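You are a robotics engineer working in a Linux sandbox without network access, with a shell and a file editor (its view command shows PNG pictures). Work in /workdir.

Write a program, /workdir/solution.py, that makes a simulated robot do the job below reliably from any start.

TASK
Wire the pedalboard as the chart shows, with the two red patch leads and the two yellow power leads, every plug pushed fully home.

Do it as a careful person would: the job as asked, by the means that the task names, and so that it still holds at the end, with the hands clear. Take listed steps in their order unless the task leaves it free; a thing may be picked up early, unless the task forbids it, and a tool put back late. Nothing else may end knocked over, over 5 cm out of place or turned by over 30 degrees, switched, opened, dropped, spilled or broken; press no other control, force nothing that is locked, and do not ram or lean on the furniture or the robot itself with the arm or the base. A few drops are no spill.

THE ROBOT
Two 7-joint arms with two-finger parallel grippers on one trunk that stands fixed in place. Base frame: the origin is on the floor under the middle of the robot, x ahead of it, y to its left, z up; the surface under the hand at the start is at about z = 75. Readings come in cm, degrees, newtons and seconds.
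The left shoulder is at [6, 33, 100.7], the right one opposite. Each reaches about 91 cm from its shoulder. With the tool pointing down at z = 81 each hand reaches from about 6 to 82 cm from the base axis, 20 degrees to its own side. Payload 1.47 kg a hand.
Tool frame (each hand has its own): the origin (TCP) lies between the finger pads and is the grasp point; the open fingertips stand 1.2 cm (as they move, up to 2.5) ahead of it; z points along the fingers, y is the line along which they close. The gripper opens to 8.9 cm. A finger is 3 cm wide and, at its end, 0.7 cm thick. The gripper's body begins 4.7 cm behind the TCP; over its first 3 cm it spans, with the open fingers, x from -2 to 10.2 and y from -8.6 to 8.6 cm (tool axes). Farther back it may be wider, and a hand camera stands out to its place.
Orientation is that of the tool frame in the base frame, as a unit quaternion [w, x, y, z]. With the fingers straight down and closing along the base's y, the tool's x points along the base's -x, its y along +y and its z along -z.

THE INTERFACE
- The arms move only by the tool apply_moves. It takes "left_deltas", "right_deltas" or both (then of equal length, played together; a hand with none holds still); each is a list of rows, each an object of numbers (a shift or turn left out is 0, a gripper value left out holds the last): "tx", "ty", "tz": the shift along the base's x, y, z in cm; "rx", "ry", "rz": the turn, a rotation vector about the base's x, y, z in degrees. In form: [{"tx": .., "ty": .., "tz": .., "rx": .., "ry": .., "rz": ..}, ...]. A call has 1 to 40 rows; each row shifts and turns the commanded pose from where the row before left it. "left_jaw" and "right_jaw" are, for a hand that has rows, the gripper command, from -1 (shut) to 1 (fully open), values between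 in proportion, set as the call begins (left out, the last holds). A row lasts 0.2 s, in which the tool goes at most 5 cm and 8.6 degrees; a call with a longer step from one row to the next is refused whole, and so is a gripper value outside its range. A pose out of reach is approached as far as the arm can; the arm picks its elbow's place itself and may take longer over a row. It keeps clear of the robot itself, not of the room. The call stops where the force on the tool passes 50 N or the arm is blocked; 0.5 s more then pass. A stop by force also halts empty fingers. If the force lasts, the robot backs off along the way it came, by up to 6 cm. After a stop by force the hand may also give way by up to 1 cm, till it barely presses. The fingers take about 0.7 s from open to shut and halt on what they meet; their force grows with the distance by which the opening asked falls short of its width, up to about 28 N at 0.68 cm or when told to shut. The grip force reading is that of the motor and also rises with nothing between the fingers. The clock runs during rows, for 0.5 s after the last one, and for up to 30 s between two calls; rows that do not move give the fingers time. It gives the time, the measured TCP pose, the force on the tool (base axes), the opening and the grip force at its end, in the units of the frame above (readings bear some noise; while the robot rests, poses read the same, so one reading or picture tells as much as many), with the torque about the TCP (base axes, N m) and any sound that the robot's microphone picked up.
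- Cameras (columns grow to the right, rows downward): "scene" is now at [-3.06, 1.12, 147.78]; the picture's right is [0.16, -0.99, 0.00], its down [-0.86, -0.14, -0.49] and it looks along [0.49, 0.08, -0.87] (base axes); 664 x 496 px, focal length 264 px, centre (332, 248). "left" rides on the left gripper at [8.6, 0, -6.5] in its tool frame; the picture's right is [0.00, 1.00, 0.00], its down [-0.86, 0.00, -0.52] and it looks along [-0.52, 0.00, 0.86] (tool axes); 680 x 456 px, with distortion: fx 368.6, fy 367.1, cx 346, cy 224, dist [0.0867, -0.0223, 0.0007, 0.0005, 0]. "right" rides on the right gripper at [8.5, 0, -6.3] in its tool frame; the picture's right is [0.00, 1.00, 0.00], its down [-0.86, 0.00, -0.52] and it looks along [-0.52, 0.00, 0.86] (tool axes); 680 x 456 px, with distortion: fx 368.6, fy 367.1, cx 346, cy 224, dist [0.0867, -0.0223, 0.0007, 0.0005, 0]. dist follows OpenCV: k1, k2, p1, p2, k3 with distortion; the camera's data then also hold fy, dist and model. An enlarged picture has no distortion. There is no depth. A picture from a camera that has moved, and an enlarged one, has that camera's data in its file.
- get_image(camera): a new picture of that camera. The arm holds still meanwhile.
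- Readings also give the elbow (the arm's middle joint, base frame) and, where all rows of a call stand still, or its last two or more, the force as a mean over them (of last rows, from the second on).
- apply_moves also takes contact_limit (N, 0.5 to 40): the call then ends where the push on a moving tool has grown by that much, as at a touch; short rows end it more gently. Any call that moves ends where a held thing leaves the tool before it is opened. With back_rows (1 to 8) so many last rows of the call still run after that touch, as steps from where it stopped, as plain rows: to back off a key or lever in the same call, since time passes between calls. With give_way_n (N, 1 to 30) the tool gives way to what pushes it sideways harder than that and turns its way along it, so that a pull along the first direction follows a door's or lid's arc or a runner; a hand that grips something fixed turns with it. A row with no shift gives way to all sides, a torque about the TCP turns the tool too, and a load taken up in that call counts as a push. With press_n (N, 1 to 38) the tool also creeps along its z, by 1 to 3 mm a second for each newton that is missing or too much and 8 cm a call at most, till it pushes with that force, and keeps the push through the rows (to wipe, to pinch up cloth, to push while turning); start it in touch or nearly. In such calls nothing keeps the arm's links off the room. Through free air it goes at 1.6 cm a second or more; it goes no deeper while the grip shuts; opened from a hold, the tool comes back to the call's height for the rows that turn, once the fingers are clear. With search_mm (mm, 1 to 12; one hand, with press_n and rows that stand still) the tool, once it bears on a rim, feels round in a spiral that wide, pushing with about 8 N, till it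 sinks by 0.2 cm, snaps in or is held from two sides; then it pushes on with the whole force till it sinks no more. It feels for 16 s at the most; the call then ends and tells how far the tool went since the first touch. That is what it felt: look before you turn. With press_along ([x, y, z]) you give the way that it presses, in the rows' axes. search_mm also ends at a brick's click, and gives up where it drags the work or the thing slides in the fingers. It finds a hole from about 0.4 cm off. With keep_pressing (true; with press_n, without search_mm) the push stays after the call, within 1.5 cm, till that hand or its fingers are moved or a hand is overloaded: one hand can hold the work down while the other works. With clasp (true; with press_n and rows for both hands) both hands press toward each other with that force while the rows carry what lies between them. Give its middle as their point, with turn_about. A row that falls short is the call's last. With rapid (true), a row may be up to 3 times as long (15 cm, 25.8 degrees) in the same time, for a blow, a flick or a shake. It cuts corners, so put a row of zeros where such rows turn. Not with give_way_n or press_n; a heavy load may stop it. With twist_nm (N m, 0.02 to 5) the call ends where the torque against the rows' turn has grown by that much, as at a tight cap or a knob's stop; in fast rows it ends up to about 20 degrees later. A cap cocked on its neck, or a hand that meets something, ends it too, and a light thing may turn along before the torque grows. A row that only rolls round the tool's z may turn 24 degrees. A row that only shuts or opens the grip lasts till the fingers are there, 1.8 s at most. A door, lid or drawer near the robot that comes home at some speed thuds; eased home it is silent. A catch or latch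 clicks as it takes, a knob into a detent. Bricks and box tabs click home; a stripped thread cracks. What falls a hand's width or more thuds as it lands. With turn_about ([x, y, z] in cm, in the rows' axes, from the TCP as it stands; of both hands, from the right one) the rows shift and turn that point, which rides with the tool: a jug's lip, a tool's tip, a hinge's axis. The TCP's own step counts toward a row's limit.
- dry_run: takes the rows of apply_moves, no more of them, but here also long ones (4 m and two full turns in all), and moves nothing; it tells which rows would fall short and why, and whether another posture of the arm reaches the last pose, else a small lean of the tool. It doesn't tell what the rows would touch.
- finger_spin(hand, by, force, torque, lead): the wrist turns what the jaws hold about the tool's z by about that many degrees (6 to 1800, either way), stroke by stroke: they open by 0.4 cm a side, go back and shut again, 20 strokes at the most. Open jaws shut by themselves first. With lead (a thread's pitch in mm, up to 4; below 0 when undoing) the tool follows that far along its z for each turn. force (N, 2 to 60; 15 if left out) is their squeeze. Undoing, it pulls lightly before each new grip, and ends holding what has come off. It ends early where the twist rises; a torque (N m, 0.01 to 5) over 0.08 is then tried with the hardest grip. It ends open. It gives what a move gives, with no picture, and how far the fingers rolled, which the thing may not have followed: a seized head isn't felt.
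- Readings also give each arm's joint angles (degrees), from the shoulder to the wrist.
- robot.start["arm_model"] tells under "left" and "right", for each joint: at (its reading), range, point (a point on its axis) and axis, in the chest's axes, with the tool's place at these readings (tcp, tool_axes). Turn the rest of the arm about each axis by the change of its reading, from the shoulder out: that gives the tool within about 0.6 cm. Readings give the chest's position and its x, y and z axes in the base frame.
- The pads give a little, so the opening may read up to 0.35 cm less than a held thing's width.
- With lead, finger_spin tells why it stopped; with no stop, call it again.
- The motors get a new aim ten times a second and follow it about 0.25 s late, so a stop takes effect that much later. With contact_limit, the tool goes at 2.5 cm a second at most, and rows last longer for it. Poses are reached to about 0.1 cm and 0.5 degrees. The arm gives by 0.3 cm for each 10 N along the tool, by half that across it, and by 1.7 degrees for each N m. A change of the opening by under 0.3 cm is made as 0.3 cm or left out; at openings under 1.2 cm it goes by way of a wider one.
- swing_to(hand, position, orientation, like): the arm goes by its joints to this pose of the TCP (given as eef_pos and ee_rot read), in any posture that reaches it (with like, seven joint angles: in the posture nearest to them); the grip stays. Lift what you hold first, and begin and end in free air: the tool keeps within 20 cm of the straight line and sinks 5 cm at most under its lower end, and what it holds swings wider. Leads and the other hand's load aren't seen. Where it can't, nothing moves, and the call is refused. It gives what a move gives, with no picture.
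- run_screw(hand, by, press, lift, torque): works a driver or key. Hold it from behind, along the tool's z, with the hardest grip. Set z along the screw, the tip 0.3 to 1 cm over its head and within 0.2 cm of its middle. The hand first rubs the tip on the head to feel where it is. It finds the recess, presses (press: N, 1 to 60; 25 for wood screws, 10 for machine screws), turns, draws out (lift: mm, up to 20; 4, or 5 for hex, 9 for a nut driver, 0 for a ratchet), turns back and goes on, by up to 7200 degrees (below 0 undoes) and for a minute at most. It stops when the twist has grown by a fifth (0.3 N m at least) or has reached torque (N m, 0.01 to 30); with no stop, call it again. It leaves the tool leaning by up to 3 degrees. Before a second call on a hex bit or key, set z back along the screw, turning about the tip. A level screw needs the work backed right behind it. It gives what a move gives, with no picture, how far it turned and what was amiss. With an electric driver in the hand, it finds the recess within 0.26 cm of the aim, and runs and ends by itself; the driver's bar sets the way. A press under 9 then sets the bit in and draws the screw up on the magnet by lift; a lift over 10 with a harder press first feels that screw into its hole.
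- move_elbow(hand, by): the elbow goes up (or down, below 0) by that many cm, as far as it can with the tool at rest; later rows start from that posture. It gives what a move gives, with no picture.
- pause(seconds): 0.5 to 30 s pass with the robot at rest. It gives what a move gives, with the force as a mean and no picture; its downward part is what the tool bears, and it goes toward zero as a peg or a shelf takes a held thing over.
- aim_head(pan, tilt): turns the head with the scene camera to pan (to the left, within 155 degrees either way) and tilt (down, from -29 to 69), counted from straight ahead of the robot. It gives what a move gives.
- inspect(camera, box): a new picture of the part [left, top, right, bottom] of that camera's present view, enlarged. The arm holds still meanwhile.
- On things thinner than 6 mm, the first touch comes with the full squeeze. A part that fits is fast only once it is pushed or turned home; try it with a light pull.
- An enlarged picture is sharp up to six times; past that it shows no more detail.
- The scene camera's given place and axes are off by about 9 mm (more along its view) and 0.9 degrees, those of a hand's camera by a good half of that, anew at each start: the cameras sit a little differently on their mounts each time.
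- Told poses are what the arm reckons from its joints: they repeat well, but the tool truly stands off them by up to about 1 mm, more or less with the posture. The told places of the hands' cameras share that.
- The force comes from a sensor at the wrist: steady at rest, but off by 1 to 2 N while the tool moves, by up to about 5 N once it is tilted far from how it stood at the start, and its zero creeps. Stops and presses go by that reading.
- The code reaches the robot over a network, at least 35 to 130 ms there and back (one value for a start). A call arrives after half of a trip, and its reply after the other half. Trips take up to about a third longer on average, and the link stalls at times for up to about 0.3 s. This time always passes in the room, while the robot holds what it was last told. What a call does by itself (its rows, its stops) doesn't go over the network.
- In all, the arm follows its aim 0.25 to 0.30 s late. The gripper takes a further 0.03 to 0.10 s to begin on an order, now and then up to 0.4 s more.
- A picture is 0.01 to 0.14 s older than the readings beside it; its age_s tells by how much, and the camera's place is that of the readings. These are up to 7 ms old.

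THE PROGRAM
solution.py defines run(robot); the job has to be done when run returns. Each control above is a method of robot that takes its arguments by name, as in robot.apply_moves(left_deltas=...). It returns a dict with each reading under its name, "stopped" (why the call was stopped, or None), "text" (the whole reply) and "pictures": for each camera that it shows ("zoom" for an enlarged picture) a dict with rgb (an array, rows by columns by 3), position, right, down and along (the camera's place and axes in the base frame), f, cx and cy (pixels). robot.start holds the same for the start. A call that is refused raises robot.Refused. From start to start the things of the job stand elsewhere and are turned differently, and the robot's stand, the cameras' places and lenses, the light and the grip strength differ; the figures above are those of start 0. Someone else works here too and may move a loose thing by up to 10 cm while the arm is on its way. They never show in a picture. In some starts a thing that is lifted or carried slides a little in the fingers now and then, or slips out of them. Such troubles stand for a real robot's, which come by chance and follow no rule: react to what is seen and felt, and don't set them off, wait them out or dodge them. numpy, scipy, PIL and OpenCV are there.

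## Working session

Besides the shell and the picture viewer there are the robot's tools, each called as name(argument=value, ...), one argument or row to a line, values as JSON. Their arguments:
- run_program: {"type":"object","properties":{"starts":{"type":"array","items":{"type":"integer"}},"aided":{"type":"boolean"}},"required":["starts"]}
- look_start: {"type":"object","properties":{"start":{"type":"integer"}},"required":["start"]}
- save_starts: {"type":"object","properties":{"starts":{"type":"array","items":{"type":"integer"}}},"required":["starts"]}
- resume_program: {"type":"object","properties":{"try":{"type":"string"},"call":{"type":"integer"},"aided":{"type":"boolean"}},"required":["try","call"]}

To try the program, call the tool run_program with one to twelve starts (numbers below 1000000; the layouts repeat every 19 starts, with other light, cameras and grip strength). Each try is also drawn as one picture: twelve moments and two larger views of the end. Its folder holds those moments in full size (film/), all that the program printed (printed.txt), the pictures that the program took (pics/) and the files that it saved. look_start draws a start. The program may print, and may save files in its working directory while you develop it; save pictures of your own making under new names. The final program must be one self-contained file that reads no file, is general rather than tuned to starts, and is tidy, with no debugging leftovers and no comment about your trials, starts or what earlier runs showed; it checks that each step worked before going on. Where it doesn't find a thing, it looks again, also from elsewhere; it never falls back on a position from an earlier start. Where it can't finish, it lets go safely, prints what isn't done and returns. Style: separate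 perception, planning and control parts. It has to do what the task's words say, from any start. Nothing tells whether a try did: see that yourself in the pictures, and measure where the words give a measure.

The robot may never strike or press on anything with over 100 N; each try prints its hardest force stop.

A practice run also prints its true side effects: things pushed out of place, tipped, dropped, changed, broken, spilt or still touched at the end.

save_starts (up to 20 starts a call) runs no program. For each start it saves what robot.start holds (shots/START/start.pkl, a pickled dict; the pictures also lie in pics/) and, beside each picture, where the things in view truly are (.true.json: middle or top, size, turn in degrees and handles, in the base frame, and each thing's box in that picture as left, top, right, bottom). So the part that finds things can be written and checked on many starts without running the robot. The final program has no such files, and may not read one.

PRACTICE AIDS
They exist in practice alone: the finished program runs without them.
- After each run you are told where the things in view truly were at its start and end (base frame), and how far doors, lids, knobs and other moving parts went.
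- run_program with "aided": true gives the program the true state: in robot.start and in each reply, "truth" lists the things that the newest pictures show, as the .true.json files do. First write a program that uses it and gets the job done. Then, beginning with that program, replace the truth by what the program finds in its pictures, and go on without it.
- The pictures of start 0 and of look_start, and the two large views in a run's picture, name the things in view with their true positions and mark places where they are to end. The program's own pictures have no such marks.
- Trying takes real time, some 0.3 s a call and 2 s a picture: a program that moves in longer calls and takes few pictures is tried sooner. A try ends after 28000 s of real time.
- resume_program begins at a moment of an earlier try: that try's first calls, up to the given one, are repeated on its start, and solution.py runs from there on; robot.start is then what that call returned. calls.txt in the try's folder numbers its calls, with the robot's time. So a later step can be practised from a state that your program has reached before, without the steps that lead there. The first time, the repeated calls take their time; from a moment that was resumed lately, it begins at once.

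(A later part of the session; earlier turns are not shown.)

```bash
cd /workdir && cat src/f_control.py; cat w/debug.py
```

```text
# ======================================================================================
# Control: the arms, the cameras and the steps of the job
# ======================================================================================

MOST_STEPS = 26           # the job takes six where nothing is in the way
BACK_OFF = 0.08           # by which fingertips rise off what they have touched


class Trouble(Exception):
    """A step didn't go as planned; the job goes on from a fresh look at the table."""


class Arms:
    """Moves the two hands and keeps their last readings."""

    def __init__(self, robot):
        self.robot = robot
        self.reading = robot.start
        self.troubles = (Trouble, robot.Refused)

    def pose(self, hand):
        w, x, y, z = self.reading[f"{hand}_ee_rot"]
        turn = Rotation.from_quat([x, y, z, w]) * Rotation.from_euler("x", 180, degrees=True)
        yaw, lean, tilt = turn.as_euler("ZXY", degrees=True)
        return Pose(np.array(self.reading[f"{hand}_eef_pos"], float),
                    EASY_YAW[hand] + wrap(yaw - EASY_YAW[hand]), -tilt, lean)

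    def force(self, hand):
        return np.array(self.reading[f"{hand}_contact_force"], float)

    def width(self, hand):
        return self.reading[f"{hand}_gripper_width"]

    def rows(self, ways, shift, turn):
        """Rows that take each hand through its poses, in step, each within `shift` and `turn`."""
        paths = np.array([[np.r_[pose.position, pose.yaw, pose.tilt, pose.lean]
                           for pose in (self.pose(hand), *way)] for hand, way in ways.items()])
        legs = np.diff(paths, axis=1)
        counts = np.maximum(np.linalg.norm(legs[..., :3], axis=-1) / shift,
                            abs(legs[..., 3:]).sum(-1) / turn).max(0).astype(int) + 1
        rows = {}
        for hand, path in zip(ways, paths):
            stops = [np.linspace(a, b, n, endpoint=False) for a, b, n in zip(path, path[1:], counts)]
            poses = [Pose(stop[:3], *stop[3:]) for stop in np.concatenate(stops + [path[[-1, -1]]])]
            rows[hand] = [self.row(b.position - a.position,
                                   Rotation.from_matrix(b.axes @ a.axes.T).as_rotvec(degrees=True))
                          for a, b in zip(poses, poses[1:])]
        return rows

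    @staticmethod
    def row(shift=(0, 0, 0), spin=(0, 0, 0)):
        return dict(zip(("tx", "ty", "tz", "rx", "ry", "rz"), map(float, np.r_[shift, spin])))

    def play(self, rows, **options):
        """Run each hand's rows; a stop on the way is trouble."""
        for first in range(0, max(map(len, rows.values())), 40):
            self.reading = self.robot.apply_moves(
                **{f"{hand}_deltas": each[first:first + 40] for hand, each in rows.items()},
                **options)
            if self.reading["stopped"]:
                raise Trouble(self.reading["stopped"])

    def move(self, hand, *poses, speed=20.0, **options):
        self.play(self.rows({hand: poses}, speed / 5, 8.0), **options)

    def nudge(self, hand, shift):
        self.play({hand: [self.row(shift)]})

    def settle(self, hand, pose, **options):
        """Go to a pose and work off what the arm falls short of it."""
        for _ in range(4):
            self.move(hand, pose, speed=10.0, **options)
            now = self.pose(hand)
            miss = np.linalg.norm(now.position - pose.position)
            if miss < 0.07 and abs(now.yaw - pose.yaw) < 0.7:
                return
        if miss > 0.3:
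            raise Trouble(f"{hand} hand doesn't reach its place")

    def carry(self, ways):
        """Move slowly, stopping at a tug, and check that the fingers still hold what they held."""
        widths = {hand: self.width(hand) for hand in ways}
        self.play(self.rows(ways, 2.0, 8.0), contact_limit=8)
        if any(self.width(hand) < width - 0.3 for hand, width in widths.items()):
            raise Trouble("a hand has lost its hold")

    def search(self, hand, direction):
        """Feel round for a hole with the tip of what the hand holds."""
        self.reading = self.robot.apply_moves(
            **{f"{hand}_deltas": [self.row()] * 2}, press_n=9, search_mm=8,
            press_along=[float(c) for c in direction])

    def set_fingers(self, hand, width):
        jaw = float(np.clip(2 * width / 8.9 - 1, -1, 1))
        self.play({hand: [self.row()] * 3}, **{f"{hand}_jaw": jaw})

    def reaches(self, hand, poses):
        rows = self.rows({hand: poses}, 20.0, 60.0)[hand]
        try:
            return "every row is in reach" in self.robot.dry_run(**{f"{hand}_deltas": rows})["text"]
        except self.robot.Refused:
            return False

    def park(self, hand):
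        """Take an empty hand up and out of the head's view, the arm always in the same posture."""
        now = self.pose(hand)
        if np.linalg.norm(now.position - PARKED[hand].position) > 1:
            self.move(hand, now.at_height(max(now.position[2], TABLE_Z + 18)), PARKED[hand])
        if abs(np.subtract(self.reading[f"{hand}_joint angles"], PARKED_JOINTS)).max() > 36:
            self.reading = self.robot.swing_to(
                hand=hand, position=list(self.reading[f"{hand}_eef_pos"]),
                orientation=list(self.reading[f"{hand}_ee_rot"]), like=PARKED_JOINTS)


class Eyes:
    """Takes the pictures and keeps what they have shown of the board and the cameras' mounts."""

    def __init__(self, arms):
        self.arms, self.robot = arms, arms.robot
        self.mounts = {camera: NO_MOUNT for camera in HANDS + ("scene",)}
        self.head = self.board = None

    def look(self, camera):
        picture = self.robot.get_image(camera=camera)["pictures"][camera]
        if camera == "scene":
            self.head = picture
        return View(picture, self.mounts[camera])

    def lens(self, camera):
        """The geometry of a camera where it stands now."""
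        if camera == "scene":
            return View(self.head, self.mounts[camera])
        pose = self.arms.pose(camera)
        right, down, along = CAMERA_AXES @ pose.axes.T
        return View(dict(self.robot.start["pictures"][camera], right=right, down=down, along=along,
                         position=pose.position + pose.axes @ CAMERA), self.mounts[camera])

    def zoom(self, camera, points):
        """An enlarged view of the part of a camera's picture that holds the points."""
        reply = self.robot.inspect(camera=camera, box=self.lens(camera).box(points))
        return View(reply["pictures"]["zoom"], self.mounts[camera])

    def zoom_on(self, camera, u_range, v_range, h_range):
        return self.zoom(camera, self.board.at(*np.meshgrid(u_range, v_range, h_range)))

    def front_views(self):
        return [self.zoom_on("scene", (-7, 9), v_range, (4, 8)) for v_range in ((-28, 4), (-4, 28))]

    def table_views(self, camera):
        return [self.zoom_on(camera, (-1, 30), (v - 15, v + 15), (0, 6)) for v in (0, 24, -24)]

    def seek_board(self):
        """The board's rough pose; the head turns where the board isn't in view."""
        for aim in (None, None, (0, 55), (25, 55), (-25, 55), (0, 42), (0, 66)):
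            if aim:
                self.arms.reading = self.robot.aim_head(pan=aim[0], tilt=aim[1])
            board = find_board(self.look("scene"))
            if board:
                return board
        raise Trouble("the pedalboard isn't in view")

    def read_chart(self):
        for u_range, v_range in (((-36, -20), (-30, 30)), ((-46, -12), (-42, 42))):
            links = read_chart(self.zoom_on("scene", u_range, v_range, (2, 27)).rgb)
            if links:
                return links
        raise Trouble("the chart can't be read")

    def picture_sockets(self):
        """Pictures of the sockets by each camera, those of the hands from many sides."""
        pictures = {"scene": [view.picture for view in self.front_views()]}
        self.board = fit_sockets(pictures["scene"], self.board, NO_MOUNT, (3, 3, 0, 3),
                                 (0, 0, 1.5, 0, 0, 1), (7, 0.6)).board
        for hand in HANDS:
            pictures[hand] = []
            for number in range(6):
                self.arms.move(hand, calibration_pose(self.board, hand, number))
                pictures[hand].append(self.look(hand).picture)
                if number == 0:
                    self.board = first_fit(pictures[hand][0], self.board)
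            self.arms.park(hand)
        pictures["scene"] += [view.picture for view in self.front_views()]
        return pictures

    def calibrate(self, pictures, table):
        rig = fit_rig(pictures, replace(self.board, table=table))
        if not rig:
            raise Trouble("the cameras don't agree on the sockets")
        self.board, self.mounts = rig

    def track_board(self, views, slacks=(0.6,)):
        """Bring the board's pose up to date; False where too few sockets show near their places."""
        fit = fit_sockets([view.picture for view in views], self.board, self.mounts["scene"],
                          (0.3, 0.3, 0, 0.5), np.zeros(6), slacks)
        if fit.support >= 2 and fit.board.moved_from(self.board) > 0.06:
            self.board = fit.board
        return fit.support >= 2

    def survey(self, known):
        """Survey the table from the head, and follow the board however far it has gone."""
        views = self.table_views("scene")
        if not self.track_board(views):
            self.board = replace(self.seek_board(), table=self.board.table)
            views = self.table_views("scene")
            if not self.track_board(views, (1.0, 0.6)) and not self.track_board(views, (4, 0.6)):
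                raise Trouble("the sockets aren't in view")
        return survey_table(views, self.board, known)

    def glance(self, camera, known):
        """Survey the table with any camera, the board taken to stand where it stood."""
        return survey_table(self.table_views(camera), self.board, known)

    def hanging_plug(self, hand, place):
        """The plug that hangs near a place, as the head and a hand see it once it is still."""
        around, last = place + 7.0 * np.r_[np.eye(3), -np.eye(3)], None
        for _ in range(5):
            plug = hanging_plug([self.look(hand), self.zoom("scene", around)], place)
            if plug and last and np.linalg.norm(plug.neck - last.neck) < 0.25:
                return plug
            self.arms.reading = self.robot.pause(seconds=2.0)
            last = plug
        raise Trouble("no plug hangs still where it should")

    def held_plug(self, hand, expected, socket):
        """How a plug lies in the fingers before its socket, as the other hand's camera sees it."""
        pose, board = self.arms.pose(hand), self.board
        plug, hole = pose.place(expected), board.socket(socket)
        around = [plug.tip + plug.axis, plug.at(-2.4), plug.neck + UP, plug.neck - UP,
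                  hole + UP + board.inward, hole - UP - board.inward]
        view = self.zoom(OTHER[hand], np.array(around))
        pixel = find_sockets(view, board, 0.5).get(socket)
        if pixel is None:
            if not self.track_board(self.front_views()):
                raise Trouble("the board isn't where it was seen")
            pixel = view.project(hole)
        seen, strength = held_plug(view, pixel - view.project(hole), pose, expected)
        return seen if strength > 0.25 else expected


class Hands:
    """Takes plugs, puts them into sockets and lets them go."""

    def __init__(self, arms, eyes):
        self.arms, self.eyes = arms, eyes
        self.held = {}           # for each hand at work, its plug in the tool's frame, or None
        self.snapped = set()     # the sockets whose plugs snapped home or had a second push
        self.missed = []         # the plugs that a close look didn't show

    def holds(self, hand):
        plug = self.held.get(hand)
        return plug is not None and self.arms.width(hand) > 1.4 * plug.kind.radius

    def come_down(self, hand, pose, slack):
        """Lower open fingers to a pose; a touch within `slack` above it will do as well."""
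        arms = self.arms
        arms.move(hand, pose.shifted(7.0 * UP))
        arms.settle(hand, pose.shifted(2.0 * UP), contact_limit=8)
        try:
            arms.move(hand, pose, speed=0.8, contact_limit=6)
        except Trouble:
            if arms.pose(hand).position[2] > pose.position[2] + slack:
                raise
            arms.move(hand, arms.pose(hand).shifted(BACK_OFF * UP))

    def feel_table(self, hand, pose):
        """The table's height, by a touch of the fingertips at about that pose."""
        self.held[hand] = None
        try:
            self.arms.set_fingers(hand, 2.4)
            self.come_down(hand, pose.shifted(-0.8 * UP), 1.6)
            return self.arms.pose(hand).position[2] - FINGER_REACH - BACK_OFF
        finally:
            self.let_go(hand)

    def look_closely(self, hand, plug):
        """A plug as the hand above it sees it. Missed a second time, it counts as hidden."""
        seen = close_look(self.eyes.look(hand), self.eyes.board, plug)
        if not seen and not any(same_plug(plug, old) for old in self.missed):
            self.missed.append(plug)
            raise Trouble("the plug isn't where it was seen")
        return seen or plug

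    def shut_on(self, hand, plug):
        arms, pose = self.arms, self.arms.pose(hand)
        arms.set_fingers(hand, 0.0)
        if abs(arms.width(hand) - 2 * plug.kind.radius) > 0.15:
            raise Trouble(f"the fingers shut to {arms.width(hand)} cm")
        self.held[hand] = plug_in_hand(plug, pose)

    def take(self, grasp):
        """Shut the fingers on a plug or on a cable."""
        arms, hand, plug, pose = self.arms, grasp.hand, grasp.plug, grasp.pose
        self.held[hand] = None
        arms.set_fingers(hand, grasp.opening)
        arms.move(hand, hover_pose(self.eyes.board, pose))
        if not plug:
            self.come_down(hand, pose.shifted(-0.1 * UP), 0.3)
            return arms.set_fingers(hand, 0.0)
        if not plug.socket:
            plug = self.look_closely(hand, plug)
            pose = Pose(pose.position + (grip_point(plug) - grip_point(grasp.plug)) * [1, 1, 0],
                        pose.yaw + wrap(yaw_of(plug.axis) - yaw_of(grasp.plug.axis)))
        overlap = plug.neck[2] - pose.position[2] + FINGER_REACH
        self.come_down(hand, pose, max(0.15, overlap - 0.15))
        self.shut_on(hand, plug)

    def catch(self, hand, place):
        """Take the plug that hangs from the other hand at about that place."""
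        arms = self.arms
        arms.set_fingers(hand, 5.0)
        arms.move(hand, catching_pose(hand, place, 10.0))
        plug = self.eyes.hanging_plug(hand, place)
        arms.move(hand, catching_pose(hand, plug.neck, 6.0))
        arms.settle(hand, catching_pose(hand, plug.neck))
        self.shut_on(hand, plug)

    def take_far_end(self, hand, place):
        """Catch the lead that hangs from the other hand; then both hold it side by side."""
< truncated lines 319-395 >
...d_pose(eyes.board, hand, plug, socket, 0.6), contact_limit=6)
            if self.push_home(hand, socket):
                return
            arms.move(hand, aimed_pose(eyes.board, hand, plug, socket), speed=4.0)
        raise Trouble(f"the plug doesn't go into {socket}")

    def let_go(self, hand):
        """Open the fingers, draw them up gently, out of the cables, and park the hand."""
        arms = self.arms
        del self.held[hand]
        for opening, rise in ((max(arms.width(hand), 1.0) + 1.0, 3.5), (4.5, 6.0)):
            with suppress(*arms.troubles):
                arms.set_fingers(hand, opening)
                pose = arms.pose(hand)
                arms.move(hand, pose.shifted(-rise * pose.axes[:, 2]), contact_limit=8)
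        with suppress(*arms.troubles):
            arms.park(hand)


class Job:
    """Surveys the table, picks the next step and carries it out, till the wiring is done."""

    def __init__(self, robot):
        self.arms = Arms(robot)
        self.eyes = Eyes(self.arms)
        self.hands = Hands(self.arms, self.eyes)
        self.troubles = self.arms.troubles
        self.links = None
        self.known = []          # the leads as last seen or handled
        self.taken = []          # the steps so far

    def prepare(self):
        """Read the chart, and measure the board, the table and the cameras' mounts."""
        eyes = self.eyes
        self.park()
        eyes.board = eyes.seek_board()
        links = eyes.read_chart()
        pictures = eyes.picture_sockets()
        eyes.calibrate(pictures, TABLE_Z)
        eyes.calibrate(pictures, self.hands.feel_table(*touching_pose(eyes.glance("scene", []))))
        self.links = links

    def park(self):
        for hand in sorted(HANDS, key=lambda hand: -self.arms.pose(hand).position[2]):
            with suppress(*self.troubles):
                self.arms.park(hand)

    def feasible(self, grasp, way=()):
        poses = [hover_pose(self.eyes.board, grasp.pose), grasp.pose, *way]
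        return self.arms.reaches(grasp.hand, poses)

    def put_down(self, survey, lead, which):
        """Have these hands lay what they still hold on clear table, one after the other."""
        for hand in which:
            if 0.08 < self.arms.width(hand) < 2.5:
                with suppress(*self.troubles):
                    self.arms.carry({hand: resting_way(survey, lead, self.arms.pose(hand))})
            self.hands.let_go(hand)

    def wire(self, survey, step, wired):
        """Put a step's plugs into their sockets; each one that is in joins the lead `wired`."""
        hands, lead = self.hands, step.grasp.lead
        self.arms.carry({step.grasp.hand: step.way})
        if len(step.sockets) == 2:
            with suppress(*self.troubles):
                hands.take_far_end(OTHER[step.grasp.hand], step.spot)
        for hand in HANDS * len(step.sockets):
            self.put_down(survey, lead, [each for each in hands.held if not hands.holds(each)])
            if hand in hands.held:
                with suppress(*self.troubles):
                    if len(step.sockets) == 2:
                        hands.bring(hand, step.sockets[hand])
                    hands.plug_in(hand, step.sockets[hand])
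                    wired.plugs.append(plug_in_socket(self.eyes.board, step.sockets[hand]))
                    hands.let_go(hand)

    def carry_out(self, survey, step):
        hands, grasp, lead = self.hands, step.grasp, step.grasp.lead
        hands.take(grasp)
        if not step.sockets:
            self.arms.carry({grasp.hand: step.way})
        elif not step.way:
            hands.push_home(grasp.hand, grasp.socket)
            hands.snapped.add(grasp.socket)
        else:
            if grasp.socket:
                hands.unplug(grasp.hand, grasp.socket)
            ends = [plug for plug in lead.plugs if plug.socket and plug is not grasp.plug]
            wired = Lead(lead.kind, ends, None)
            self.known = [other for other in self.known if other is not lead] + [wired]
            try:
                self.wire(survey, step, wired)
            finally:
                self.put_down(survey, lead, list(hands.held))

    def unseated(self, survey):
        """The sockets whose plugs stand out, or neither snapped nor show that they are home."""
        return [name for name, by in survey.proud.items()
                if (by is not None and by > 0.35)
                or (name not in self.hands.snapped and (by is None or by > 0.15))]

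    def look_round(self):
        """Survey the table from the head and, while plugs are missing, from the hands too."""
        survey = self.eyes.survey(self.known)
        for hand in HANDS:
            if survey.missing:
                with suppress(*self.troubles):
                    self.arms.move(hand, overview_pose(survey.board, hand))
                    survey = min(survey, self.eyes.glance(hand, self.known),
                                 key=lambda each: each.missing)
                self.park()
        self.known = survey.leads
        return survey

    def advance(self, survey):
        """Take the best step that the arms can make; False where there is none."""
        steps = next_steps(survey, self.links, self.unseated(survey), self.taken)
        step = next((step for step in steps[:40] if self.feasible(step.grasp, step.way)), None)
        if step:
            self.taken.append(step)
            with suppress(*self.troubles):
                self.carry_out(survey, step)
            for hand in list(self.hands.held):
                self.hands.let_go(hand)
        return step is not None

    def work(self):
        """Do the job, and give what is left undone."""
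        undone, idle = ["the board and its chart weren't made out"], 0
        while idle < 4:
            idle += 1
            with suppress(*self.troubles):
                if not self.links:
                    self.prepare()
                survey = self.look_round()
                undone = [f"no lead joins {a} and {b}" for a, b in open_links(survey, self.links)]
                undone += [f"the plug in {name} isn't fully home" for name in self.unseated(survey)]
                if not undone or len(self.taken) == MOST_STEPS:
                    break
                if self.advance(survey):
                    idle = 0
            self.park()
        return undone


def run(robot):
    for item in Job(robot).work():
        print("Not done:", item)


# ---------------- practice-only logging ----------------
import pickle as _pk, time as _time
np.set_printoptions(precision=2, suppress=True, linewidth=220)
_log = open("log.txt", "w"); _S = {"n": 0, "h": 0, "t0": _time.time()}
def L(*a): print(*a, file=_log, flush=True)
def _enc(p):
    p = dict(p); p["rgb"] = cv2.imencode(".png", p["rgb"])[1]; return p
def _wrap(owner, name, after=None, before=None):
    f = getattr(owner, name) if owner else globals()[name]
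    def g(*a, **k):
        if before: before(*a, **k)
        r = f(*a, **k)
        if after: after(r, *a, **k)
        return r
    setattr(owner, name, g) if owner else globals().__setitem__(name, g)
def _loc(p): return _S["job"].eyes.board.local(p)
def _pl(p): return p.socket or "(%.1f,%.1f,%d)" % (*_loc(p.neck)[:2], wrap(yaw_of(p.axis) - _S["job"].eyes.board.yaw))
def _survey(s, views, board, known):
    _S["n"] += 1; _S["survey"] = s
    t = s.table; im = np.zeros(t.points.shape, np.float32); best = np.zeros(t.points.shape[:2])
    for v in views:
        m = v.margin(t.points); c = v.sample(t.points); c *= 95 / max(np.median(c[m > 0]), 60); im[m > best] = c[m > best]; best = np.maximum(best, m)
    im = np.ascontiguousarray(np.clip(im, 0, 255).astype(np.uint8)[:, ::-1])
    def px(P):
        c = t.cells(P); return np.stack([im.shape[1] - 1 - c[..., 1], c[..., 0]], -1).round().astype(np.int32)
    for k, l in enumerate(s.leads):
        col = [(0, 255, 255), (255, 255, 255), (0, 120, 255), (255, 0, 255), (0, 255, 0), (0, 0, 0)][k % 6]
        for q in px(l.cable)[::2]: cv2.circle(im, tuple(map(int, q)), 1, col, -1)
        for p in l.plugs: cv2.line(im, tuple(map(int, px(p.neck))), tuple(map(int, px(p.tip))), col, 1)
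    cv2.putText(im, "%d" % _S["n"], (5, 30), 0, 1, (255, 255, 255), 2)
    cv2.imwrite("sv%02d.jpg" % _S["n"], im[:, :, ::-1])
    _pk.dump(dict(pics=[_enc(v.picture) for v in views], mount=_S["job"].eyes.mounts[_S["cam"]], board=(board.x, board.y, board.table, board.yaw),
                  known=[[(p.kind.colour, p.neck, p.axis, p.socket) for p in l.plugs] for l in known], truth=_S.get("truth")), open("sv%02d.pkl" % _S["n"], "wb"))
    L("SURVEY" if _S["cam"] == "scene" else "HANDVIEW", _S["n"], "call", _S["calls"], "t", _S["job"].arms.reading["t"], "board %.2f %.2f %.2f" % (board.x, board.y, board.yaw), [l.kind.colour[0] + ":" + "-".join(map(_pl, l.plugs)) for l in s.leads],
      {k: v if v is None else round(float(v), 2) for k, v in s.proud.items()})
_wrap(None, "survey_table", _survey)
def _uv(p): return "(%.1f,%.1f)" % tuple(_loc(p)[:2])
def _gr(g): return (_pl(g.plug) if g.plug else "pinch" + _uv(g.pose.position)) + ("^" if 2.8 < g.pose.position[2] - _S["job"].eyes.board.table < 4 else "") + " %s %d/%.1f" % (g.hand, g.pose.yaw, g.opening)
def _step(self, survey, st):
    two = st.sockets and len(st.sockets) == 2; b = survey.board
    L("STEP", st.grasp.lead.kind.colour[0], _gr(st.grasp), "->", "+".join(st.sockets.values()) if st.sockets else "TOW " + _uv(st.way[1].position),
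      "HANG" + "LOW" * (len(st.way) > 4) + "BACK" * st.grasp.backward + " w%d" % winding(st.grasp.lead, st.grasp.plug) if two else "",
      "@" + _uv(st.spot) if st.spot is not None else "", "RESEAT" if not st.way else "", "c%.1f" % st.cost)
_wrap(Job, "carry_out", before=_step)
_hp = hanging_plug
def hanging_plug(views, place):
    t0 = _time.process_time(); r = _hp(views, place); _S["g"] = _S.get("g", 0) + 1
    T = [t for t in _S.get("truth") or [] if t["name"] == "power plug" and np.linalg.norm(place - t["centre"]) < 12]
    true = np.array(T[0]["centre"]) + 1.1 * UP if T else None
    L("  hang", _S["g"], r and r.neck - place, "err", r.neck - true if r and T else None, "true", true - place if T else None, T and T[0].get("tilt"), "%.1fs" % (_time.process_time() - t0))
    _pk.dump(dict(pics=[_enc(v.picture) for v in views], mounts=_S["job"].eyes.mounts, hand=_S["catcher"], place=place, true=true), open("hang%02d.pkl" % _S["g"], "wb"))
    return Plug(POWER, true, -UP) if T and FALLBACK and not (r and np.linalg.norm(r.neck - true) < 0.6) else r
FALLBACK = False
_wrap(Hands, "catch", lambda r, self, hand, place: L("  caught", self.holds(hand), self.arms.width(hand), *[self.arms.reading[h + "_joint angles"] for h in (hand, OTHER[hand])]), lambda self, hand, place: _S.__setitem__("catcher", hand))
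def _inhand(pose, e, T):
    T = [t for t in T or [] if t["name"].endswith("plug")]
    if not T: return None, ""
    w = pose.place(e); c = (w.tip + w.tail) / 2; best = min(T, key=lambda t: np.linalg.norm(c - t["centre"]))
    return best, "truth-prior %s tilt %s yaw %.0f" % ((np.array(best["centre"]) - c) @ pose.axes, best.get("tilt"), wrap(best["yaw"] + 90 - yaw_of(w.axis)))
def _held(r, view, offset, pose, e):
    _S["h"] += 1; eyes = _S["job"].eyes; best, tr = _inhand(pose, r[0], _S.get("truth")); b = eyes.board; hand = _S["hand"]
    L("  held", _S["h"], "s %.2f dtip" % r[1], (r[0].tip - e.tip)[::2] * [np.sign(e.axis[0]), -1], "pitch %.1f" % np.degrees(np.arcsin(-r[0].axis[2])), "off", offset.round(), "w", eyes.arms.width(hand), tr)
    _pk.dump(dict(hand=hand, side=_enc(view.picture), mounts=eyes.mounts, offset=offset, board=(b.x, b.y, b.table, b.yaw),
                  pose=(pose.position, pose.yaw, pose.tilt, pose.lean), e=(e.kind.colour, e.neck, e.axis), truth=best), open("held%02d.pkl" % _S["h"], "wb"))
_wrap(None, "held_plug", _held)
def _close(r, view, board, plug): L("  close", r and _pl(r))
_wrap(None, "close_look", _close)
_wrap(Hands, "plug_in", before=lambda self, hand, socket: _S.__setitem__("hand", hand))
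def _pre_push(self, hand, socket): _S["push"] = (hand, self.held[hand], socket, self.arms.force(hand), [])
def _post_push(r, self, hand, socket):
    tr = _S.pop("push")[-1]
    L("  push", socket, r, socket in self.snapped, "n", len(tr), "peak %.1f" % max(x[3] for x in tr), "end(u,v,h)", np.array(tr[-1][:3]), "|", " ".join("%.2f:%.0f/%.0f" % (-x[0], x[3], x[4]) for x in tr if x[3] > 2 or x[4] > 2))
_wrap(Hands, "push_home", _post_push, _pre_push)
def _post_pull(r, self, hand, socket):
    L("  pull", " ".join("%.2f:%.0f/%.0f" % (-x[0], x[3], x[4]) for x in _S.pop("push")[-1]))
_wrap(Hands, "unplug", _post_pull, _pre_push)
_wrap(Arms, "park", lambda r, self, hand: L("    park", hand, self.reading[hand + "_elbow"], self.reading[hand + "_joint angles"]))
class _Spy:
    def __init__(s, r): s.r = r; s.start = r.start; s.Refused = r.Refused; _S["calls"] = 0
    def __getattr__(s, name):
        def call(**k):
            _S["calls"] += 1
            try: r = getattr(s.r, name)(**k)
            except s.Refused as e: L("  REFUSED", name, str(e)[:200]); raise
            if name == "swing_to": L("  swing", k["hand"])
            if r.get("truth") and r.get("pictures"): _S["truth"] = r["truth"]
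            extra = [l for l in r["text"].split("\n") if not l.startswith(("t:", "left", "right", "chest", "head"))]
            if name == "dry_run":
                if "every row" not in r["text"]: L("  dry:", r["text"][:200].replace("\n", " "))
            elif name == "apply_moves":
                if extra and extra != ["heard: snap"]: L("  [%d]" % _S["calls"], extra)
                if "push" in _S:
                    hand, held, socket, f0, tr = _S["push"]; a = _S["job"].arms; a.reading = r; b = _S["job"].eyes.board
                    f = a.force(hand) - f0; tip = b.local(a.pose(hand).place(held).tip) - b.local(b.socket(socket)); pu = -f @ b.inward
                    tr.append((*tip, pu, np.linalg.norm(f + pu * b.inward)))
            return r
        return call
_wrap(Job, "put_down", before=lambda self, s, l, which: which and L("  PUTDOWN", which, [self.arms.width(h) for h in which]))
_wrap(Hands, "let_go", before=lambda *a: ("push" in _S and L("  trace", " ".join("%.2f:%.0f/%.0f" % (-x[0], x[3], x[4]) for x in _S.pop("push")[-1]))))
_wrap(Job, "__init__", lambda r, self, robot: _S.__setitem__("job", self))
_wrap(Trouble, "__init__", before=lambda self, *a: L("  TROUBLE", _S["calls"], *a))
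_wrap(Eyes, "calibrate", lambda r, self, *a: (L("CAL table %.2f" % self.board.table, *self.mounts.values()), _pk.dump(self.mounts, open("mounts.pkl", "wb"))))
_wrap(Eyes, "glance", before=lambda self, camera, known: _S.__setitem__("cam", camera))
_wrap(Eyes, "survey", before=lambda self, known: _S.__setitem__("cam", "scene"))
_run = run
def run(robot):
    _run(_Spy(robot)); L("END real %.0f s" % (_time.time() - _S["t0"]))
MOST_STEPS = 14
```

```bash
cd /workdir && cat src/c_chart.py src/d_leads.py
```

```text
# ======================================================================================
# Perception: the chart
# ======================================================================================

def box_corners(mask, along):
    """Top left, top right, bottom right and bottom left corner of a box in a picture."""
    pixels = np.argwhere(mask)[:, ::-1].astype(float)
    right, down = pixels @ along, pixels @ np.array([-along[1], along[0]])
    return [pixels[np.argsort(a * right + b * down)[-4:]].mean(0)
            for a, b in ((-1, -1), (1, -1), (1, 1), (-1, 1))]


def flatten_chart(rgb):
    """The chart seen square on, 100 pixels from box to box, for each row of boxes in view."""
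    flat_corners = np.array([(100 * k + x, y) for k in range(3)
                             for x, y in ((6, 10), (94, 10), (94, 90), (6, 90))], float)
    blobs = [[(np.argwhere(blob).mean(0)[::-1], blob) for blob in group]
             for group in colour_blobs(rgb, 600)]
    for row in itertools.product(*blobs):
        orange, blue, green = (middle for middle, _ in row)
        if gap(orange + green, 2 * blue) < 0.15 * gap(orange, green):
            corners = np.concatenate([box_corners(blob, unit(green - orange)) for _, blob in row])
            to_flat, _ = cv2.findHomography(corners, flat_corners)
            if to_flat is not None:
                yield cv2.warpPerspective(white_balanced(rgb), to_flat, (420, 200))


def drawn_links(flat):
    """The pairs of sockets that a wire of their kind's colour joins: down, across and up."""
    hue, saturation, value = cv2.split(cv2.cvtColor(flat, cv2.COLOR_RGB2HSV))
    inked = (saturation > 0.45) & (value > 60)
    wires = {JACK: inked & ((hue < 12) | (hue > 340)), POWER: inked & (hue > 38) & (hue < 68)}
    columns = {name: round(200 - place * 100 / PEDAL_PITCH) for name, (place, _) in SOCKETS.items()}
    top = 98

    def unbroken(run):
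        return ndimage.maximum_filter1d(run, 11).all() and run.mean() > 0.75

    links = []
    for a, b in itertools.combinations(SOCKETS, 2):
        kind = SOCKETS[a][1]
        if kind is SOCKETS[b][1]:
            wire = ndimage.maximum_filter(wires[kind], 3)
            drops = [wire[:, columns[name] - 6:columns[name] + 7].any(1) for name in (a, b)]
            if any(unbroken(wire[row, columns[a]:columns[b]])
                   and all(unbroken(drop[top:row]) for drop in drops) for row in range(108, 168)):
                links.append((a, b))
    return links


def read_chart(rgb):
    """The four pairs of sockets that the chart joins, or None where it can't be read."""
    for flat in flatten_chart(rgb):
        links = drawn_links(flat)
        ends = {name for link in links for name in link}
        if len(links) == 4 and all(sum(SOCKETS[n][1] is kind for n in ends) == 4 for kind in KINDS):
            return links
    return None


# ======================================================================================
# Perception: plugs and cables
# ======================================================================================

def ramp(value, none, full):
    return np.clip((value - none) / (full - none), 0, 1)


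class TableMap:
    """The table as seen from above in some views, laid out on a grid in the board's frame.

    Its layers tell for each cell how surely it shows red cable, yellow cable, anything else that
    stands out from the top (`solid`), and whether the bare top lies there or round about (`top`).
    """

    def __init__(self, views, board, u_range, v_range, step):
        self.board, self.step = board, step
        self.corner = np.array([u_range[0], v_range[0]])
        u, v = np.arange(*u_range, step), np.arange(*v_range, step)
        self.points = board.at(u[:, None], v[None, :], 0.45)
        self.layers = {name: np.zeros(self.points.shape[:2], np.float32)
                       for name in ("red", "yellow", "solid", "top", "seen")}
        best = np.full(self.points.shape[:2], 2.0)
        for view in views:
            margin = view.margin(self.points)
            better = margin > best
            if better.sum() > 100:
                best[better] = margin[better]
                for name, layer in self._classify(view.sample(self.points), margin > 0).items():
                    self.layers[name][better] = layer[better]

    def _classify(self, rgb, seen):
        small = cv2.resize(rgb, None, fx=self.step / 0.3, fy=self.step / 0.3,
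                           interpolation=cv2.INTER_AREA)
        ground = cv2.resize(cv2.medianBlur(small.astype(np.uint8), 23), rgb.shape[1::-1])
        clear = int(np.clip((4.0 - self.corner[0]) / self.step, 0, len(ground) - 1))
        ground = ground.astype(np.float32)[np.maximum(np.arange(len(ground)), clear)]
        usual = np.median(rgb[seen], axis=0)
        floor = 0.12 * max(usual.mean(), 50)
        r, g, b = np.moveaxis(np.log(cv2.GaussianBlur(rgb, (0, 0), 0.6) + floor)
                              - np.log(ground + floor), -1, 0)
        red = ramp(r - g, 0.3, 0.6) * ramp(r, -0.6, -0.3) * ramp(g - b, 0.6, 0.3)
        yellow = ramp(g - b, 0.3, 0.6) * ramp(g, -0.45, -0.15) * ramp(r - g, 0.35, 0.15)
        contrast = np.maximum(abs(r + g + b) / 3 / 0.42, (b - r) / 0.26)
        solid = ramp(contrast, 0.5, 1.0) * (1 - np.maximum(red, yellow))
        top = ground.mean(-1) > 0.45 * usual.mean()
        return {"red": red, "yellow": yellow, "solid": solid, "top": top, "seen": seen}

    @cached_property
    def _edge_distance(self):
        off = (self.layers["top"] < 0.5) & (self.board.local(self.points)[..., 0] > 12)
        off[-1] = True
        return ndimage.distance_transform_edt(~off) * self.step

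    def inland(self, points):
        """How far points lie from the table's front edge."""
        return self.look_up(self._edge_distance, points[None])[0]

    def cover(self, kind):
        """Where a cable of the other colour may hide a lead of this kind."""
        return self.layers["yellow" if kind is JACK else "red"]

    def cells(self, points):
        return (self.board.local(points)[..., :2] - self.corner) / self.step

    def look_up(self, layer, points):
        """The values of a layer, given as an array or by name, at points; 0 off the map."""
        layer = self.layers[layer] if isinstance(layer, str) else layer
        return ndimage.map_coordinates(layer, np.moveaxis(self.cells(points), -1, 0), order=0)


def patch(along, across):
    """Sample places on both sides of a plug's axis, as (along, across) from its neck."""
    return np.array([(a, sign * c) for a in along for c in across for sign in (1, -1)])


def plug_match(table, kind, necks, yaws):
    """How well the map shows a plug (0 to 1) for each pair of a neck and a yaw."""
    forward, sideways = heading(yaws)[:, None], heading(yaws + 90)[:, None]

    def share(layer, places, hidden=0.0):
        points = necks[:, None] + places[:, :1] * forward + places[:, 1:] * sideways
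        shown = table.look_up(layer, points)
        if hidden:
            shown = np.maximum(shown, hidden * table.look_up(table.cover(kind), points))
        return shown.mean(1)

    front, tip = kind.barrel, kind.barrel + kind.shaft
    barrel, shaft = np.linspace(0.3, front - 0.25, 7), np.linspace(front + 0.2, tip - 0.15, 5)
    boot = share(kind.colour, patch((-1.3, -1.0, -0.7, -0.3), (0.08,)), 0.8)
    boot *= share(kind.colour, patch((-0.45, -0.3, -0.15), (0.72 * kind.boot_radius,)), 0.6)
    body = share("solid", patch(barrel, (0.2 * kind.radius, 0.65 * kind.radius)), 0.6)
    pin = share("solid", patch(shaft, (0.05, 0.18)), 0.6)
    spill = share(kind.colour, patch((0.12, 0.3), (0.1, 0.3)))
    flanks = share("solid", np.r_[patch(barrel, (kind.radius + 0.25,)), patch(shaft, (0.6,)),
                                  patch((tip + 0.4, tip + 0.8), (0.0, 0.3))])
    return boot * body ** 0.7 * (0.6 + 0.4 * pin) * (1 - 0.7 * spill) * (1 - 0.7 * flanks)


def find_plugs(table, kind, eye):
    """The plugs that lie on the map with their scores, best first; `eye` is the camera's place."""
    stride = max(1, round(0.16 / table.step))
    coloured = table.layers[kind.colour] > 0.5
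    reach = round(0.3 / table.step)
    ends = (ndimage.binary_dilation(coloured, iterations=stride)
            & (ndimage.uniform_filter(table.layers["solid"], 2 * reach + 1) > 0.2))
    necks = table.points[::stride, ::stride][ends[::stride, ::stride]]
    turns = np.arange(0.0, 360.0, 10.0)
    necks, yaws = np.repeat(necks, len(turns), axis=0), np.tile(turns, len(necks))
    scores = plug_match(table, kind, necks, yaws)
    fine = np.array(list(itertools.product(*[np.linspace(-1, 1, 9)] * 3)))
    found = []
    while len(found) < 8 and len(scores) and scores.max() > 0.2:
        best = scores.argmax()
        near_necks = necks[best] + fine * [0.24, 0.24, 0]
        near_yaws = yaws[best] + fine[:, 2] * 10
        match = plug_match(table, kind, near_necks, near_yaws)
        weight = np.maximum(match - 0.93 * match.max(), 1e-9)
        neck, yaw = weight @ near_necks / weight.sum(), weight @ near_yaws / weight.sum()
        ray = eye - neck
        neck = neck + ray * (table.board.table + kind.radius - neck[2]) / ray[2]
        found.append((match.max(), Plug(kind, neck, heading(yaw))))
        scores[(gap(necks, necks[best]) < 0.7)
               | ((gap(necks, necks[best]) < 1.6) & (abs(wrap(yaws - yaw)) < 100)
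                  & (abs((necks - necks[best]) @ heading(yaw + 90)) < 0.7))] = 0
    return sorted(found, key=lambda entry: -entry[0])


def follow_cable(table, support, start, yaw, length):
    """Beam search along a cable; for each half centimetre, the places, yaws, costs and parents."""
    turns = np.array([-30.0, -19, -11, -5, 0, 5, 11, 19, 30])
    places, yaws, totals = np.tile(start, (3, 1)), yaw + np.array([-12.0, 0, 12]), np.zeros(3)
    steps = [(places, yaws, totals, None)]
    for _ in range(int(2 * length)):
        parents = np.repeat(np.arange(len(yaws)), len(turns))
        turn = np.tile(turns, len(yaws))
        yaws = yaws[parents] + turn
        places = places[parents] + 0.5 * heading(yaws)
        totals = totals[parents] + 1 - table.look_up(support, places) + (turn / 30) ** 2
        order = np.argsort(totals)
        cell = np.round(np.c_[places[order, :2] / 0.2, yaws[order] % 360 / 10]) @ [1e6, 1e2, 1]
        keep = order[np.sort(np.unique(cell, return_index=True)[1])[:700]]
        places, yaws, totals = places[keep], yaws[keep], totals[keep]
        steps.append((places, yaws, totals, parents[keep]))
    return steps


def traced_path(steps, step, index):
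    path = []
    for places, _, _, parents in steps[step::-1]:
        path.append(places[index])
        index = None if parents is None else parents[index]
    return np.array(path[::-1])


def same_plug(a, b):
    if a.socket or b.socket:
        return a.socket == b.socket
    return a.kind is b.kind and gap(a.neck, b.neck) < 1.0 and a.axis @ b.axis > 0.9


def raised_cable(path, plugs, view, board):
    """A path on the map as a cable in space: it comes down from each socket to the table."""
    along = np.arange(len(path)) / 2
    height = np.full(len(path), 0.2)
    for plug, run in zip(plugs, (along, along[::-1])):
        if plug.socket:
            droop = np.cos(np.pi / 2 * np.minimum(run / 16, 1)) ** 2
            height = np.maximum(height, SOCKET_HEIGHT * droop)
    return view.onto(path, board.table + height[:, None])


def join_plugs(table, view, plugs, known):
    """Sort plugs of one kind into leads by following their cables; `known` are earlier leads."""
    if not plugs:
        return []
    kind = plugs[0].kind
    own = ndimage.gaussian_filter(table.layers[kind.colour], 0.12 / table.step)
    cover = np.maximum.reduce([table.layers[name] for name in ("red", "yellow", "solid")])
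    cover = ndimage.maximum_filter(cover * (table.layers[kind.colour] < 0.2), 3)
    support = np.maximum(np.minimum(own / 0.65, 1), 0.55 * cover)
    level = table.points[0, 0, 2]
    starts = [view.onto(plug.tail, level) for plug in plugs]
    yaws = [yaw_of(start - view.onto(plug.neck, level)) for start, plug in zip(starts, plugs)]
    beams = [follow_cable(table, support, start, yaw, 1.2 * kind.cable)
             for start, yaw in zip(starts, yaws)]
    owners = [next((lead for lead in known if any(same_plug(plug, old) for old in lead.plugs)), None)
              for plug in plugs]

    def route(i, j):
        options = []
        for step, (places, headings, totals, _) in enumerate(beams[i]):
            total = totals + 3 * gap(places, starts[j]) + abs(wrap(headings - yaws[j] + 180)) / 45
            misfit = max(0.0, abs(step / 2 / kind.cable - 0.97) - 0.12)
            options.append((total.min() + 20 * misfit, step, total.argmin()))
        total, step, index = min(options)
        return total, traced_path(beams[i], step, index)

    def open_route(i):
        step = min(range(int(2 * kind.cable)), key=lambda k: beams[i][k][2][0] - 0.45 * k)
        return traced_path(beams[i], step, 0)

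    gains, paths = {}, {}
    for i, j in itertools.combinations(range(len(plugs)), 2):
        (there, path), (back, way_back) = route(i, j), route(j, i)
        paths[i, j] = path if there <= back else way_back[::-1]
        gains[i, j] = 0.7 * kind.cable - min(there, back)
        if owners[i] and owners[i] is owners[j]:
            gains[i, j] += 25 if len(owners[i].sockets) == 2 else 8
        elif any(owner and len(owner.plugs) == 2 for owner in (owners[i], owners[j])):
            gains[i, j] -= 4 if owners[i] and owners[j] else 1
    choices = [()] + [(pair,) for pair in paths] + [
        (a, b) for a, b in itertools.combinations(paths, 2) if not set(a) & set(b)]
    pairs = max(choices, key=lambda choice: sum(gains[pair] for pair in choice))
    groups = [([plugs[i], plugs[j]], paths[i, j]) for i, j in pairs]
    groups += [([plug], open_route(i)) for i, plug in enumerate(plugs)
               if not any(i in pair for pair in pairs)]
    return [Lead(kind, ends, raised_cable(path, ends, view, table.board)) for ends, path in groups]


def plug_in_socket(board, name, proud=0.0):
    """The plug that sits in a socket and stands out by `proud` more than when fully home."""
    kind = SOCKETS[name][1]
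    return Plug(kind, board.socket(name) - (kind.barrel + proud) * board.inward, board.inward, name)


def standing_proud(table, view, name):
    """How far the plug in a socket is short of home, by its boot; None where none shows."""
    kind, level = SOCKETS[name][1], table.points[0, 0, 2]
    step = 0.04
    offsets = np.arange(-1.6, kind.shaft + 1.0, step)
    crest = plug_in_socket(table.board, name).at(-offsets) + UP * kind.boot_radius
    across = heading(table.board.yaw + 90) * np.array([-0.1, 0, 0.1])[:, None, None]
    colour = table.look_up(kind.colour, view.onto(crest + across, level)).mean(0)
    window = int(0.8 / step)
    rise = np.convolve(colour, np.r_[np.ones(window), -np.ones(window)], "same") / window
    rise[:window] = rise[-window:] = 0
    return offsets[rise.argmax()] - step / 2 if rise.max() > 0.6 else None


@dataclass
class Survey:
    """All that one round of pictures shows; `proud` has an entry for each socket with a plug."""
    board: Board
    view: View
    table: TableMap
    leads: list
    proud: dict

    @property
    def missing(self):
        """How many of the eight plugs weren't found."""
        return 8 - sum(len(lead.plugs) for lead in self.leads)


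def survey_table(views, board, known):
    """Find every plug, loose or in a socket, and the cables between them."""
    table = TableMap(views, board, (-4.0, 33.0), (-42.0, 42.0), 0.08)
    view, old_plugs = views[0], [plug for lead in known for plug in lead.plugs]
    empty = {name for each in views for name in find_sockets(each, board, 0.4)}
    proud = {name: standing_proud(table, view, name) for name in SOCKETS if name not in empty}
    proud = {name: by for name, by in proud.items() if any(old.socket == name for old in old_plugs)
             or (by is not None and -0.4 < by < 0.7 * SOCKETS[name][1].shaft)}
    plugs = [plug_in_socket(board, name, by or 0.0) for name, by in proud.items()]
    taken = [view.onto(plug.at(np.linspace(-2, 3, 11)), board.table) for plug in plugs]
    found = [(score + 0.12 * any(same_plug(plug, old) for old in old_plugs), plug)
             for kind in KINDS for score, plug in find_plugs(table, kind, view.position)]
    for score, plug in sorted(found, key=lambda entry: -entry[0]):
        kind, middle = plug.kind, plug.at(plug.kind.barrel / 2)
        if (score > 0.52 and sum(other.kind is kind for other in plugs) < 4
                and board.local(plug.neck)[0] > 1.0
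                and all(gap(points, middle).min() > 0.7 for points in taken)):
            plugs.append(plug)
            taken.append(plug.at(np.linspace(0, kind.barrel + kind.shaft, 13)))
    leads = [lead for kind in KINDS for lead in
             join_plugs(table, view, [plug for plug in plugs if plug.kind is kind], known)]
    return Survey(board, view, table, leads, proud)


def close_look(view, board, plug):
    """The plug as a hand's camera shows it near the place expected, or None."""
    u, v, _ = board.local(plug.at(1.5))
    table = TableMap([view], board, (u - 8, u + 8), (v - 8, v + 8), 0.05)
    near = [seen for score, seen in find_plugs(table, plug.kind, view.position)
            if score > 0.4 and gap(seen.neck, plug.neck) < 1.2 and seen.axis @ plug.axis > 0.93]
    return near[0] if near else None


def boot_match(view, yellow, necks):
    """How well a view shows a power plug (0 to 1) that hangs tip down from each of the necks."""
    near = unit((view.position - necks.mean(0)) * [1, 1, 0])
    axes = np.array([-UP, np.cross(UP, near), near])

    def share(along, across, radius):
        places = patch(along, across)
        points = np.c_[places, np.sqrt(np.maximum(radius ** 2 - places[:, 1] ** 2, 0))] @ axes
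        pixels = view.project(necks[:, None] + points)
        return ndimage.map_coordinates(yellow, [pixels[..., 1], pixels[..., 0]], order=1).mean(1)

    boot = share((-1.5, -1.1, -0.7), (0.06,), 0.2) * share((-0.4, -0.15), (0.05, 0.25), 0.36)
    return (boot * (1 - share((0.1, 0.25, 0.6, 1.5), (0.15,), POWER.radius))
            * (1 - 0.7 * share((-1.0, -0.3), (0.6,), 0.0)))


def hanging_plug(views, place):
    """The power plug that hangs near a place, where all the views agree on one; else None."""
    layers = []
    for view in views:
        r, g, b = np.moveaxis(np.log(cv2.GaussianBlur(view.rgb, (0, 0), 0.7) + 6.0), -1, 0)
        layers.append(ramp(g - b, 0.55, 0.9) * ramp(abs(r - g - 0.15), 0.45, 0.3))
    for reach, step in ((4.5, 0.2), (0.4, 0.05)):
        steps = np.arange(-reach, reach + step / 2, step)
        necks = place + np.stack(np.meshgrid(steps, steps, steps), -1).reshape(-1, 3)
        scores = np.ones(len(necks))
        for view, layer in zip(views, layers):
            scores *= boot_match(view, layer, necks)
            good = scores >= 0.2 * scores.max()
            necks, scores = necks[good], scores[good]
        weight = (scores > 0.9 * scores.max()) * (gap(necks, necks[scores.argmax()]) < 0.5)
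        if scores.max() < 0.15:
            return None
        place = weight @ necks / weight.sum()
    return Plug(POWER, place, -UP)


def plug_outline(kind, necks, axes, eye, nudge=0.0):
    """Points along the edges that a held plug shows from the side, moved along them by `nudge`."""
    necks, axes = necks[:, None], axes[:, None]
    ball = kind.barrel + kind.shaft - kind.shaft_radius
    side = unit(np.cross(axes, necks - eye))
    forward = unit(np.cross(necks + ball * axes - eye, side))

    def flanks(start, end, radii, count):
        share = np.linspace(0, 1, count)[:, None] + nudge
        middle = necks + (start + share * (end - start)) * axes
        radius = radii[0] + share * (radii[1] - radii[0])
        return [middle + radius * side, middle - radius * side]

    def arc(along, radius, middle, spread, count):
        angle = np.radians(np.linspace(-spread, spread, count))[:, None] + nudge
        return [necks + along * axes + radius * (np.cos(angle) * middle + np.sin(angle) * side)]

    waist = (kind.boot_radius + kind.boot_end) / 2
    return np.concatenate(
        flanks(kind.barrel + 0.3, ball, [kind.shaft_radius] * 2, 10)
        + arc(ball, kind.shaft_radius, forward, 75, 13)
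        + flanks(-kind.boot / 2, -kind.boot, (waist, kind.boot_end), 4)
        + arc(-kind.boot, kind.boot_end, np.cross(axes, side), 60, 5)
        + flanks(-kind.boot - 0.1, -kind.boot - 0.6, [kind.cable_radius] * 2, 4), axis=1)


def held_plug(view, offset, pose, expected):
    """Fit the plug in a hand's fingers to a picture from the side, and give the fit's strength.

    Both plugs are in the tool's frame, where the pads leave it free to slide and to pitch.
    `offset` is how far, in pixels, things show from where they are reckoned to be.
    """
    kind, scale = expected.kind, view.focal[0] / np.linalg.norm(pose.position - view.position)
    smooth = cv2.GaussianBlur(np.sqrt(view.rgb.astype(np.float32) + 4), (0, 0), 0.03 * scale)
    gx, gy = (cv2.Sobel(smooth, -1, *order) * scale / 400 for order in ((1, 0), (0, 1)))
    norm = (gx * gx + gy * gy).sum(-1) ** 0.85 + 0.02
    even, odd = (gx * gx - gy * gy).sum(-1) / norm, (2 * gx * gy).sum(-1) / norm
    lever = kind.barrel - GRIP_SETBACK

    def plugs(changes):
        axes = Rotation.from_euler("y", changes[:, 2:], degrees=True).apply(expected.axis)
        return expected.at(lever) + changes[:, [0, 0, 1]] * [1, 0, 1] - lever * axes, axes

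    def strength(changes):
        necks, axes = plugs(changes)
        necks, axes = pose.position + necks @ pose.axes.T, axes @ pose.axes.T
        here, on = (view.project(plug_outline(kind, necks, axes, view.position, nudge)) + offset
                    for nudge in (0.0, 0.02))
        angle = 2 * np.arctan2(on[..., 0] - here[..., 0], here[..., 1] - on[..., 1])
        at = [here[..., 1], here[..., 0]]
        return (ndimage.map_coordinates(even, at, order=1) * np.cos(angle)
                + ndimage.map_coordinates(odd, at, order=1) * np.sin(angle)).mean(1)

    play = np.array([0.6, 0.45, 9.0])
    random = np.random.default_rng(0)
    changes = random.normal(size=(9000, 3)) * play * random.uniform(0.2, 1.3, (9000, 1))
    for shrink in 0.2 * 0.6 ** np.arange(6):
        merit = strength(changes) - 0.03 * np.log1p(((changes / (0.5 * play)) ** 2).sum(1))
        best = changes[np.argsort(-merit)[:80]]
        changes = np.r_[best, best.repeat(12, axis=0) + random.normal(size=(960, 3)) * play * shrink]
    necks, axes = plugs(best[:1])
    return Plug(kind, necks[0], axes[0]), strength(best[:1])[0]
```

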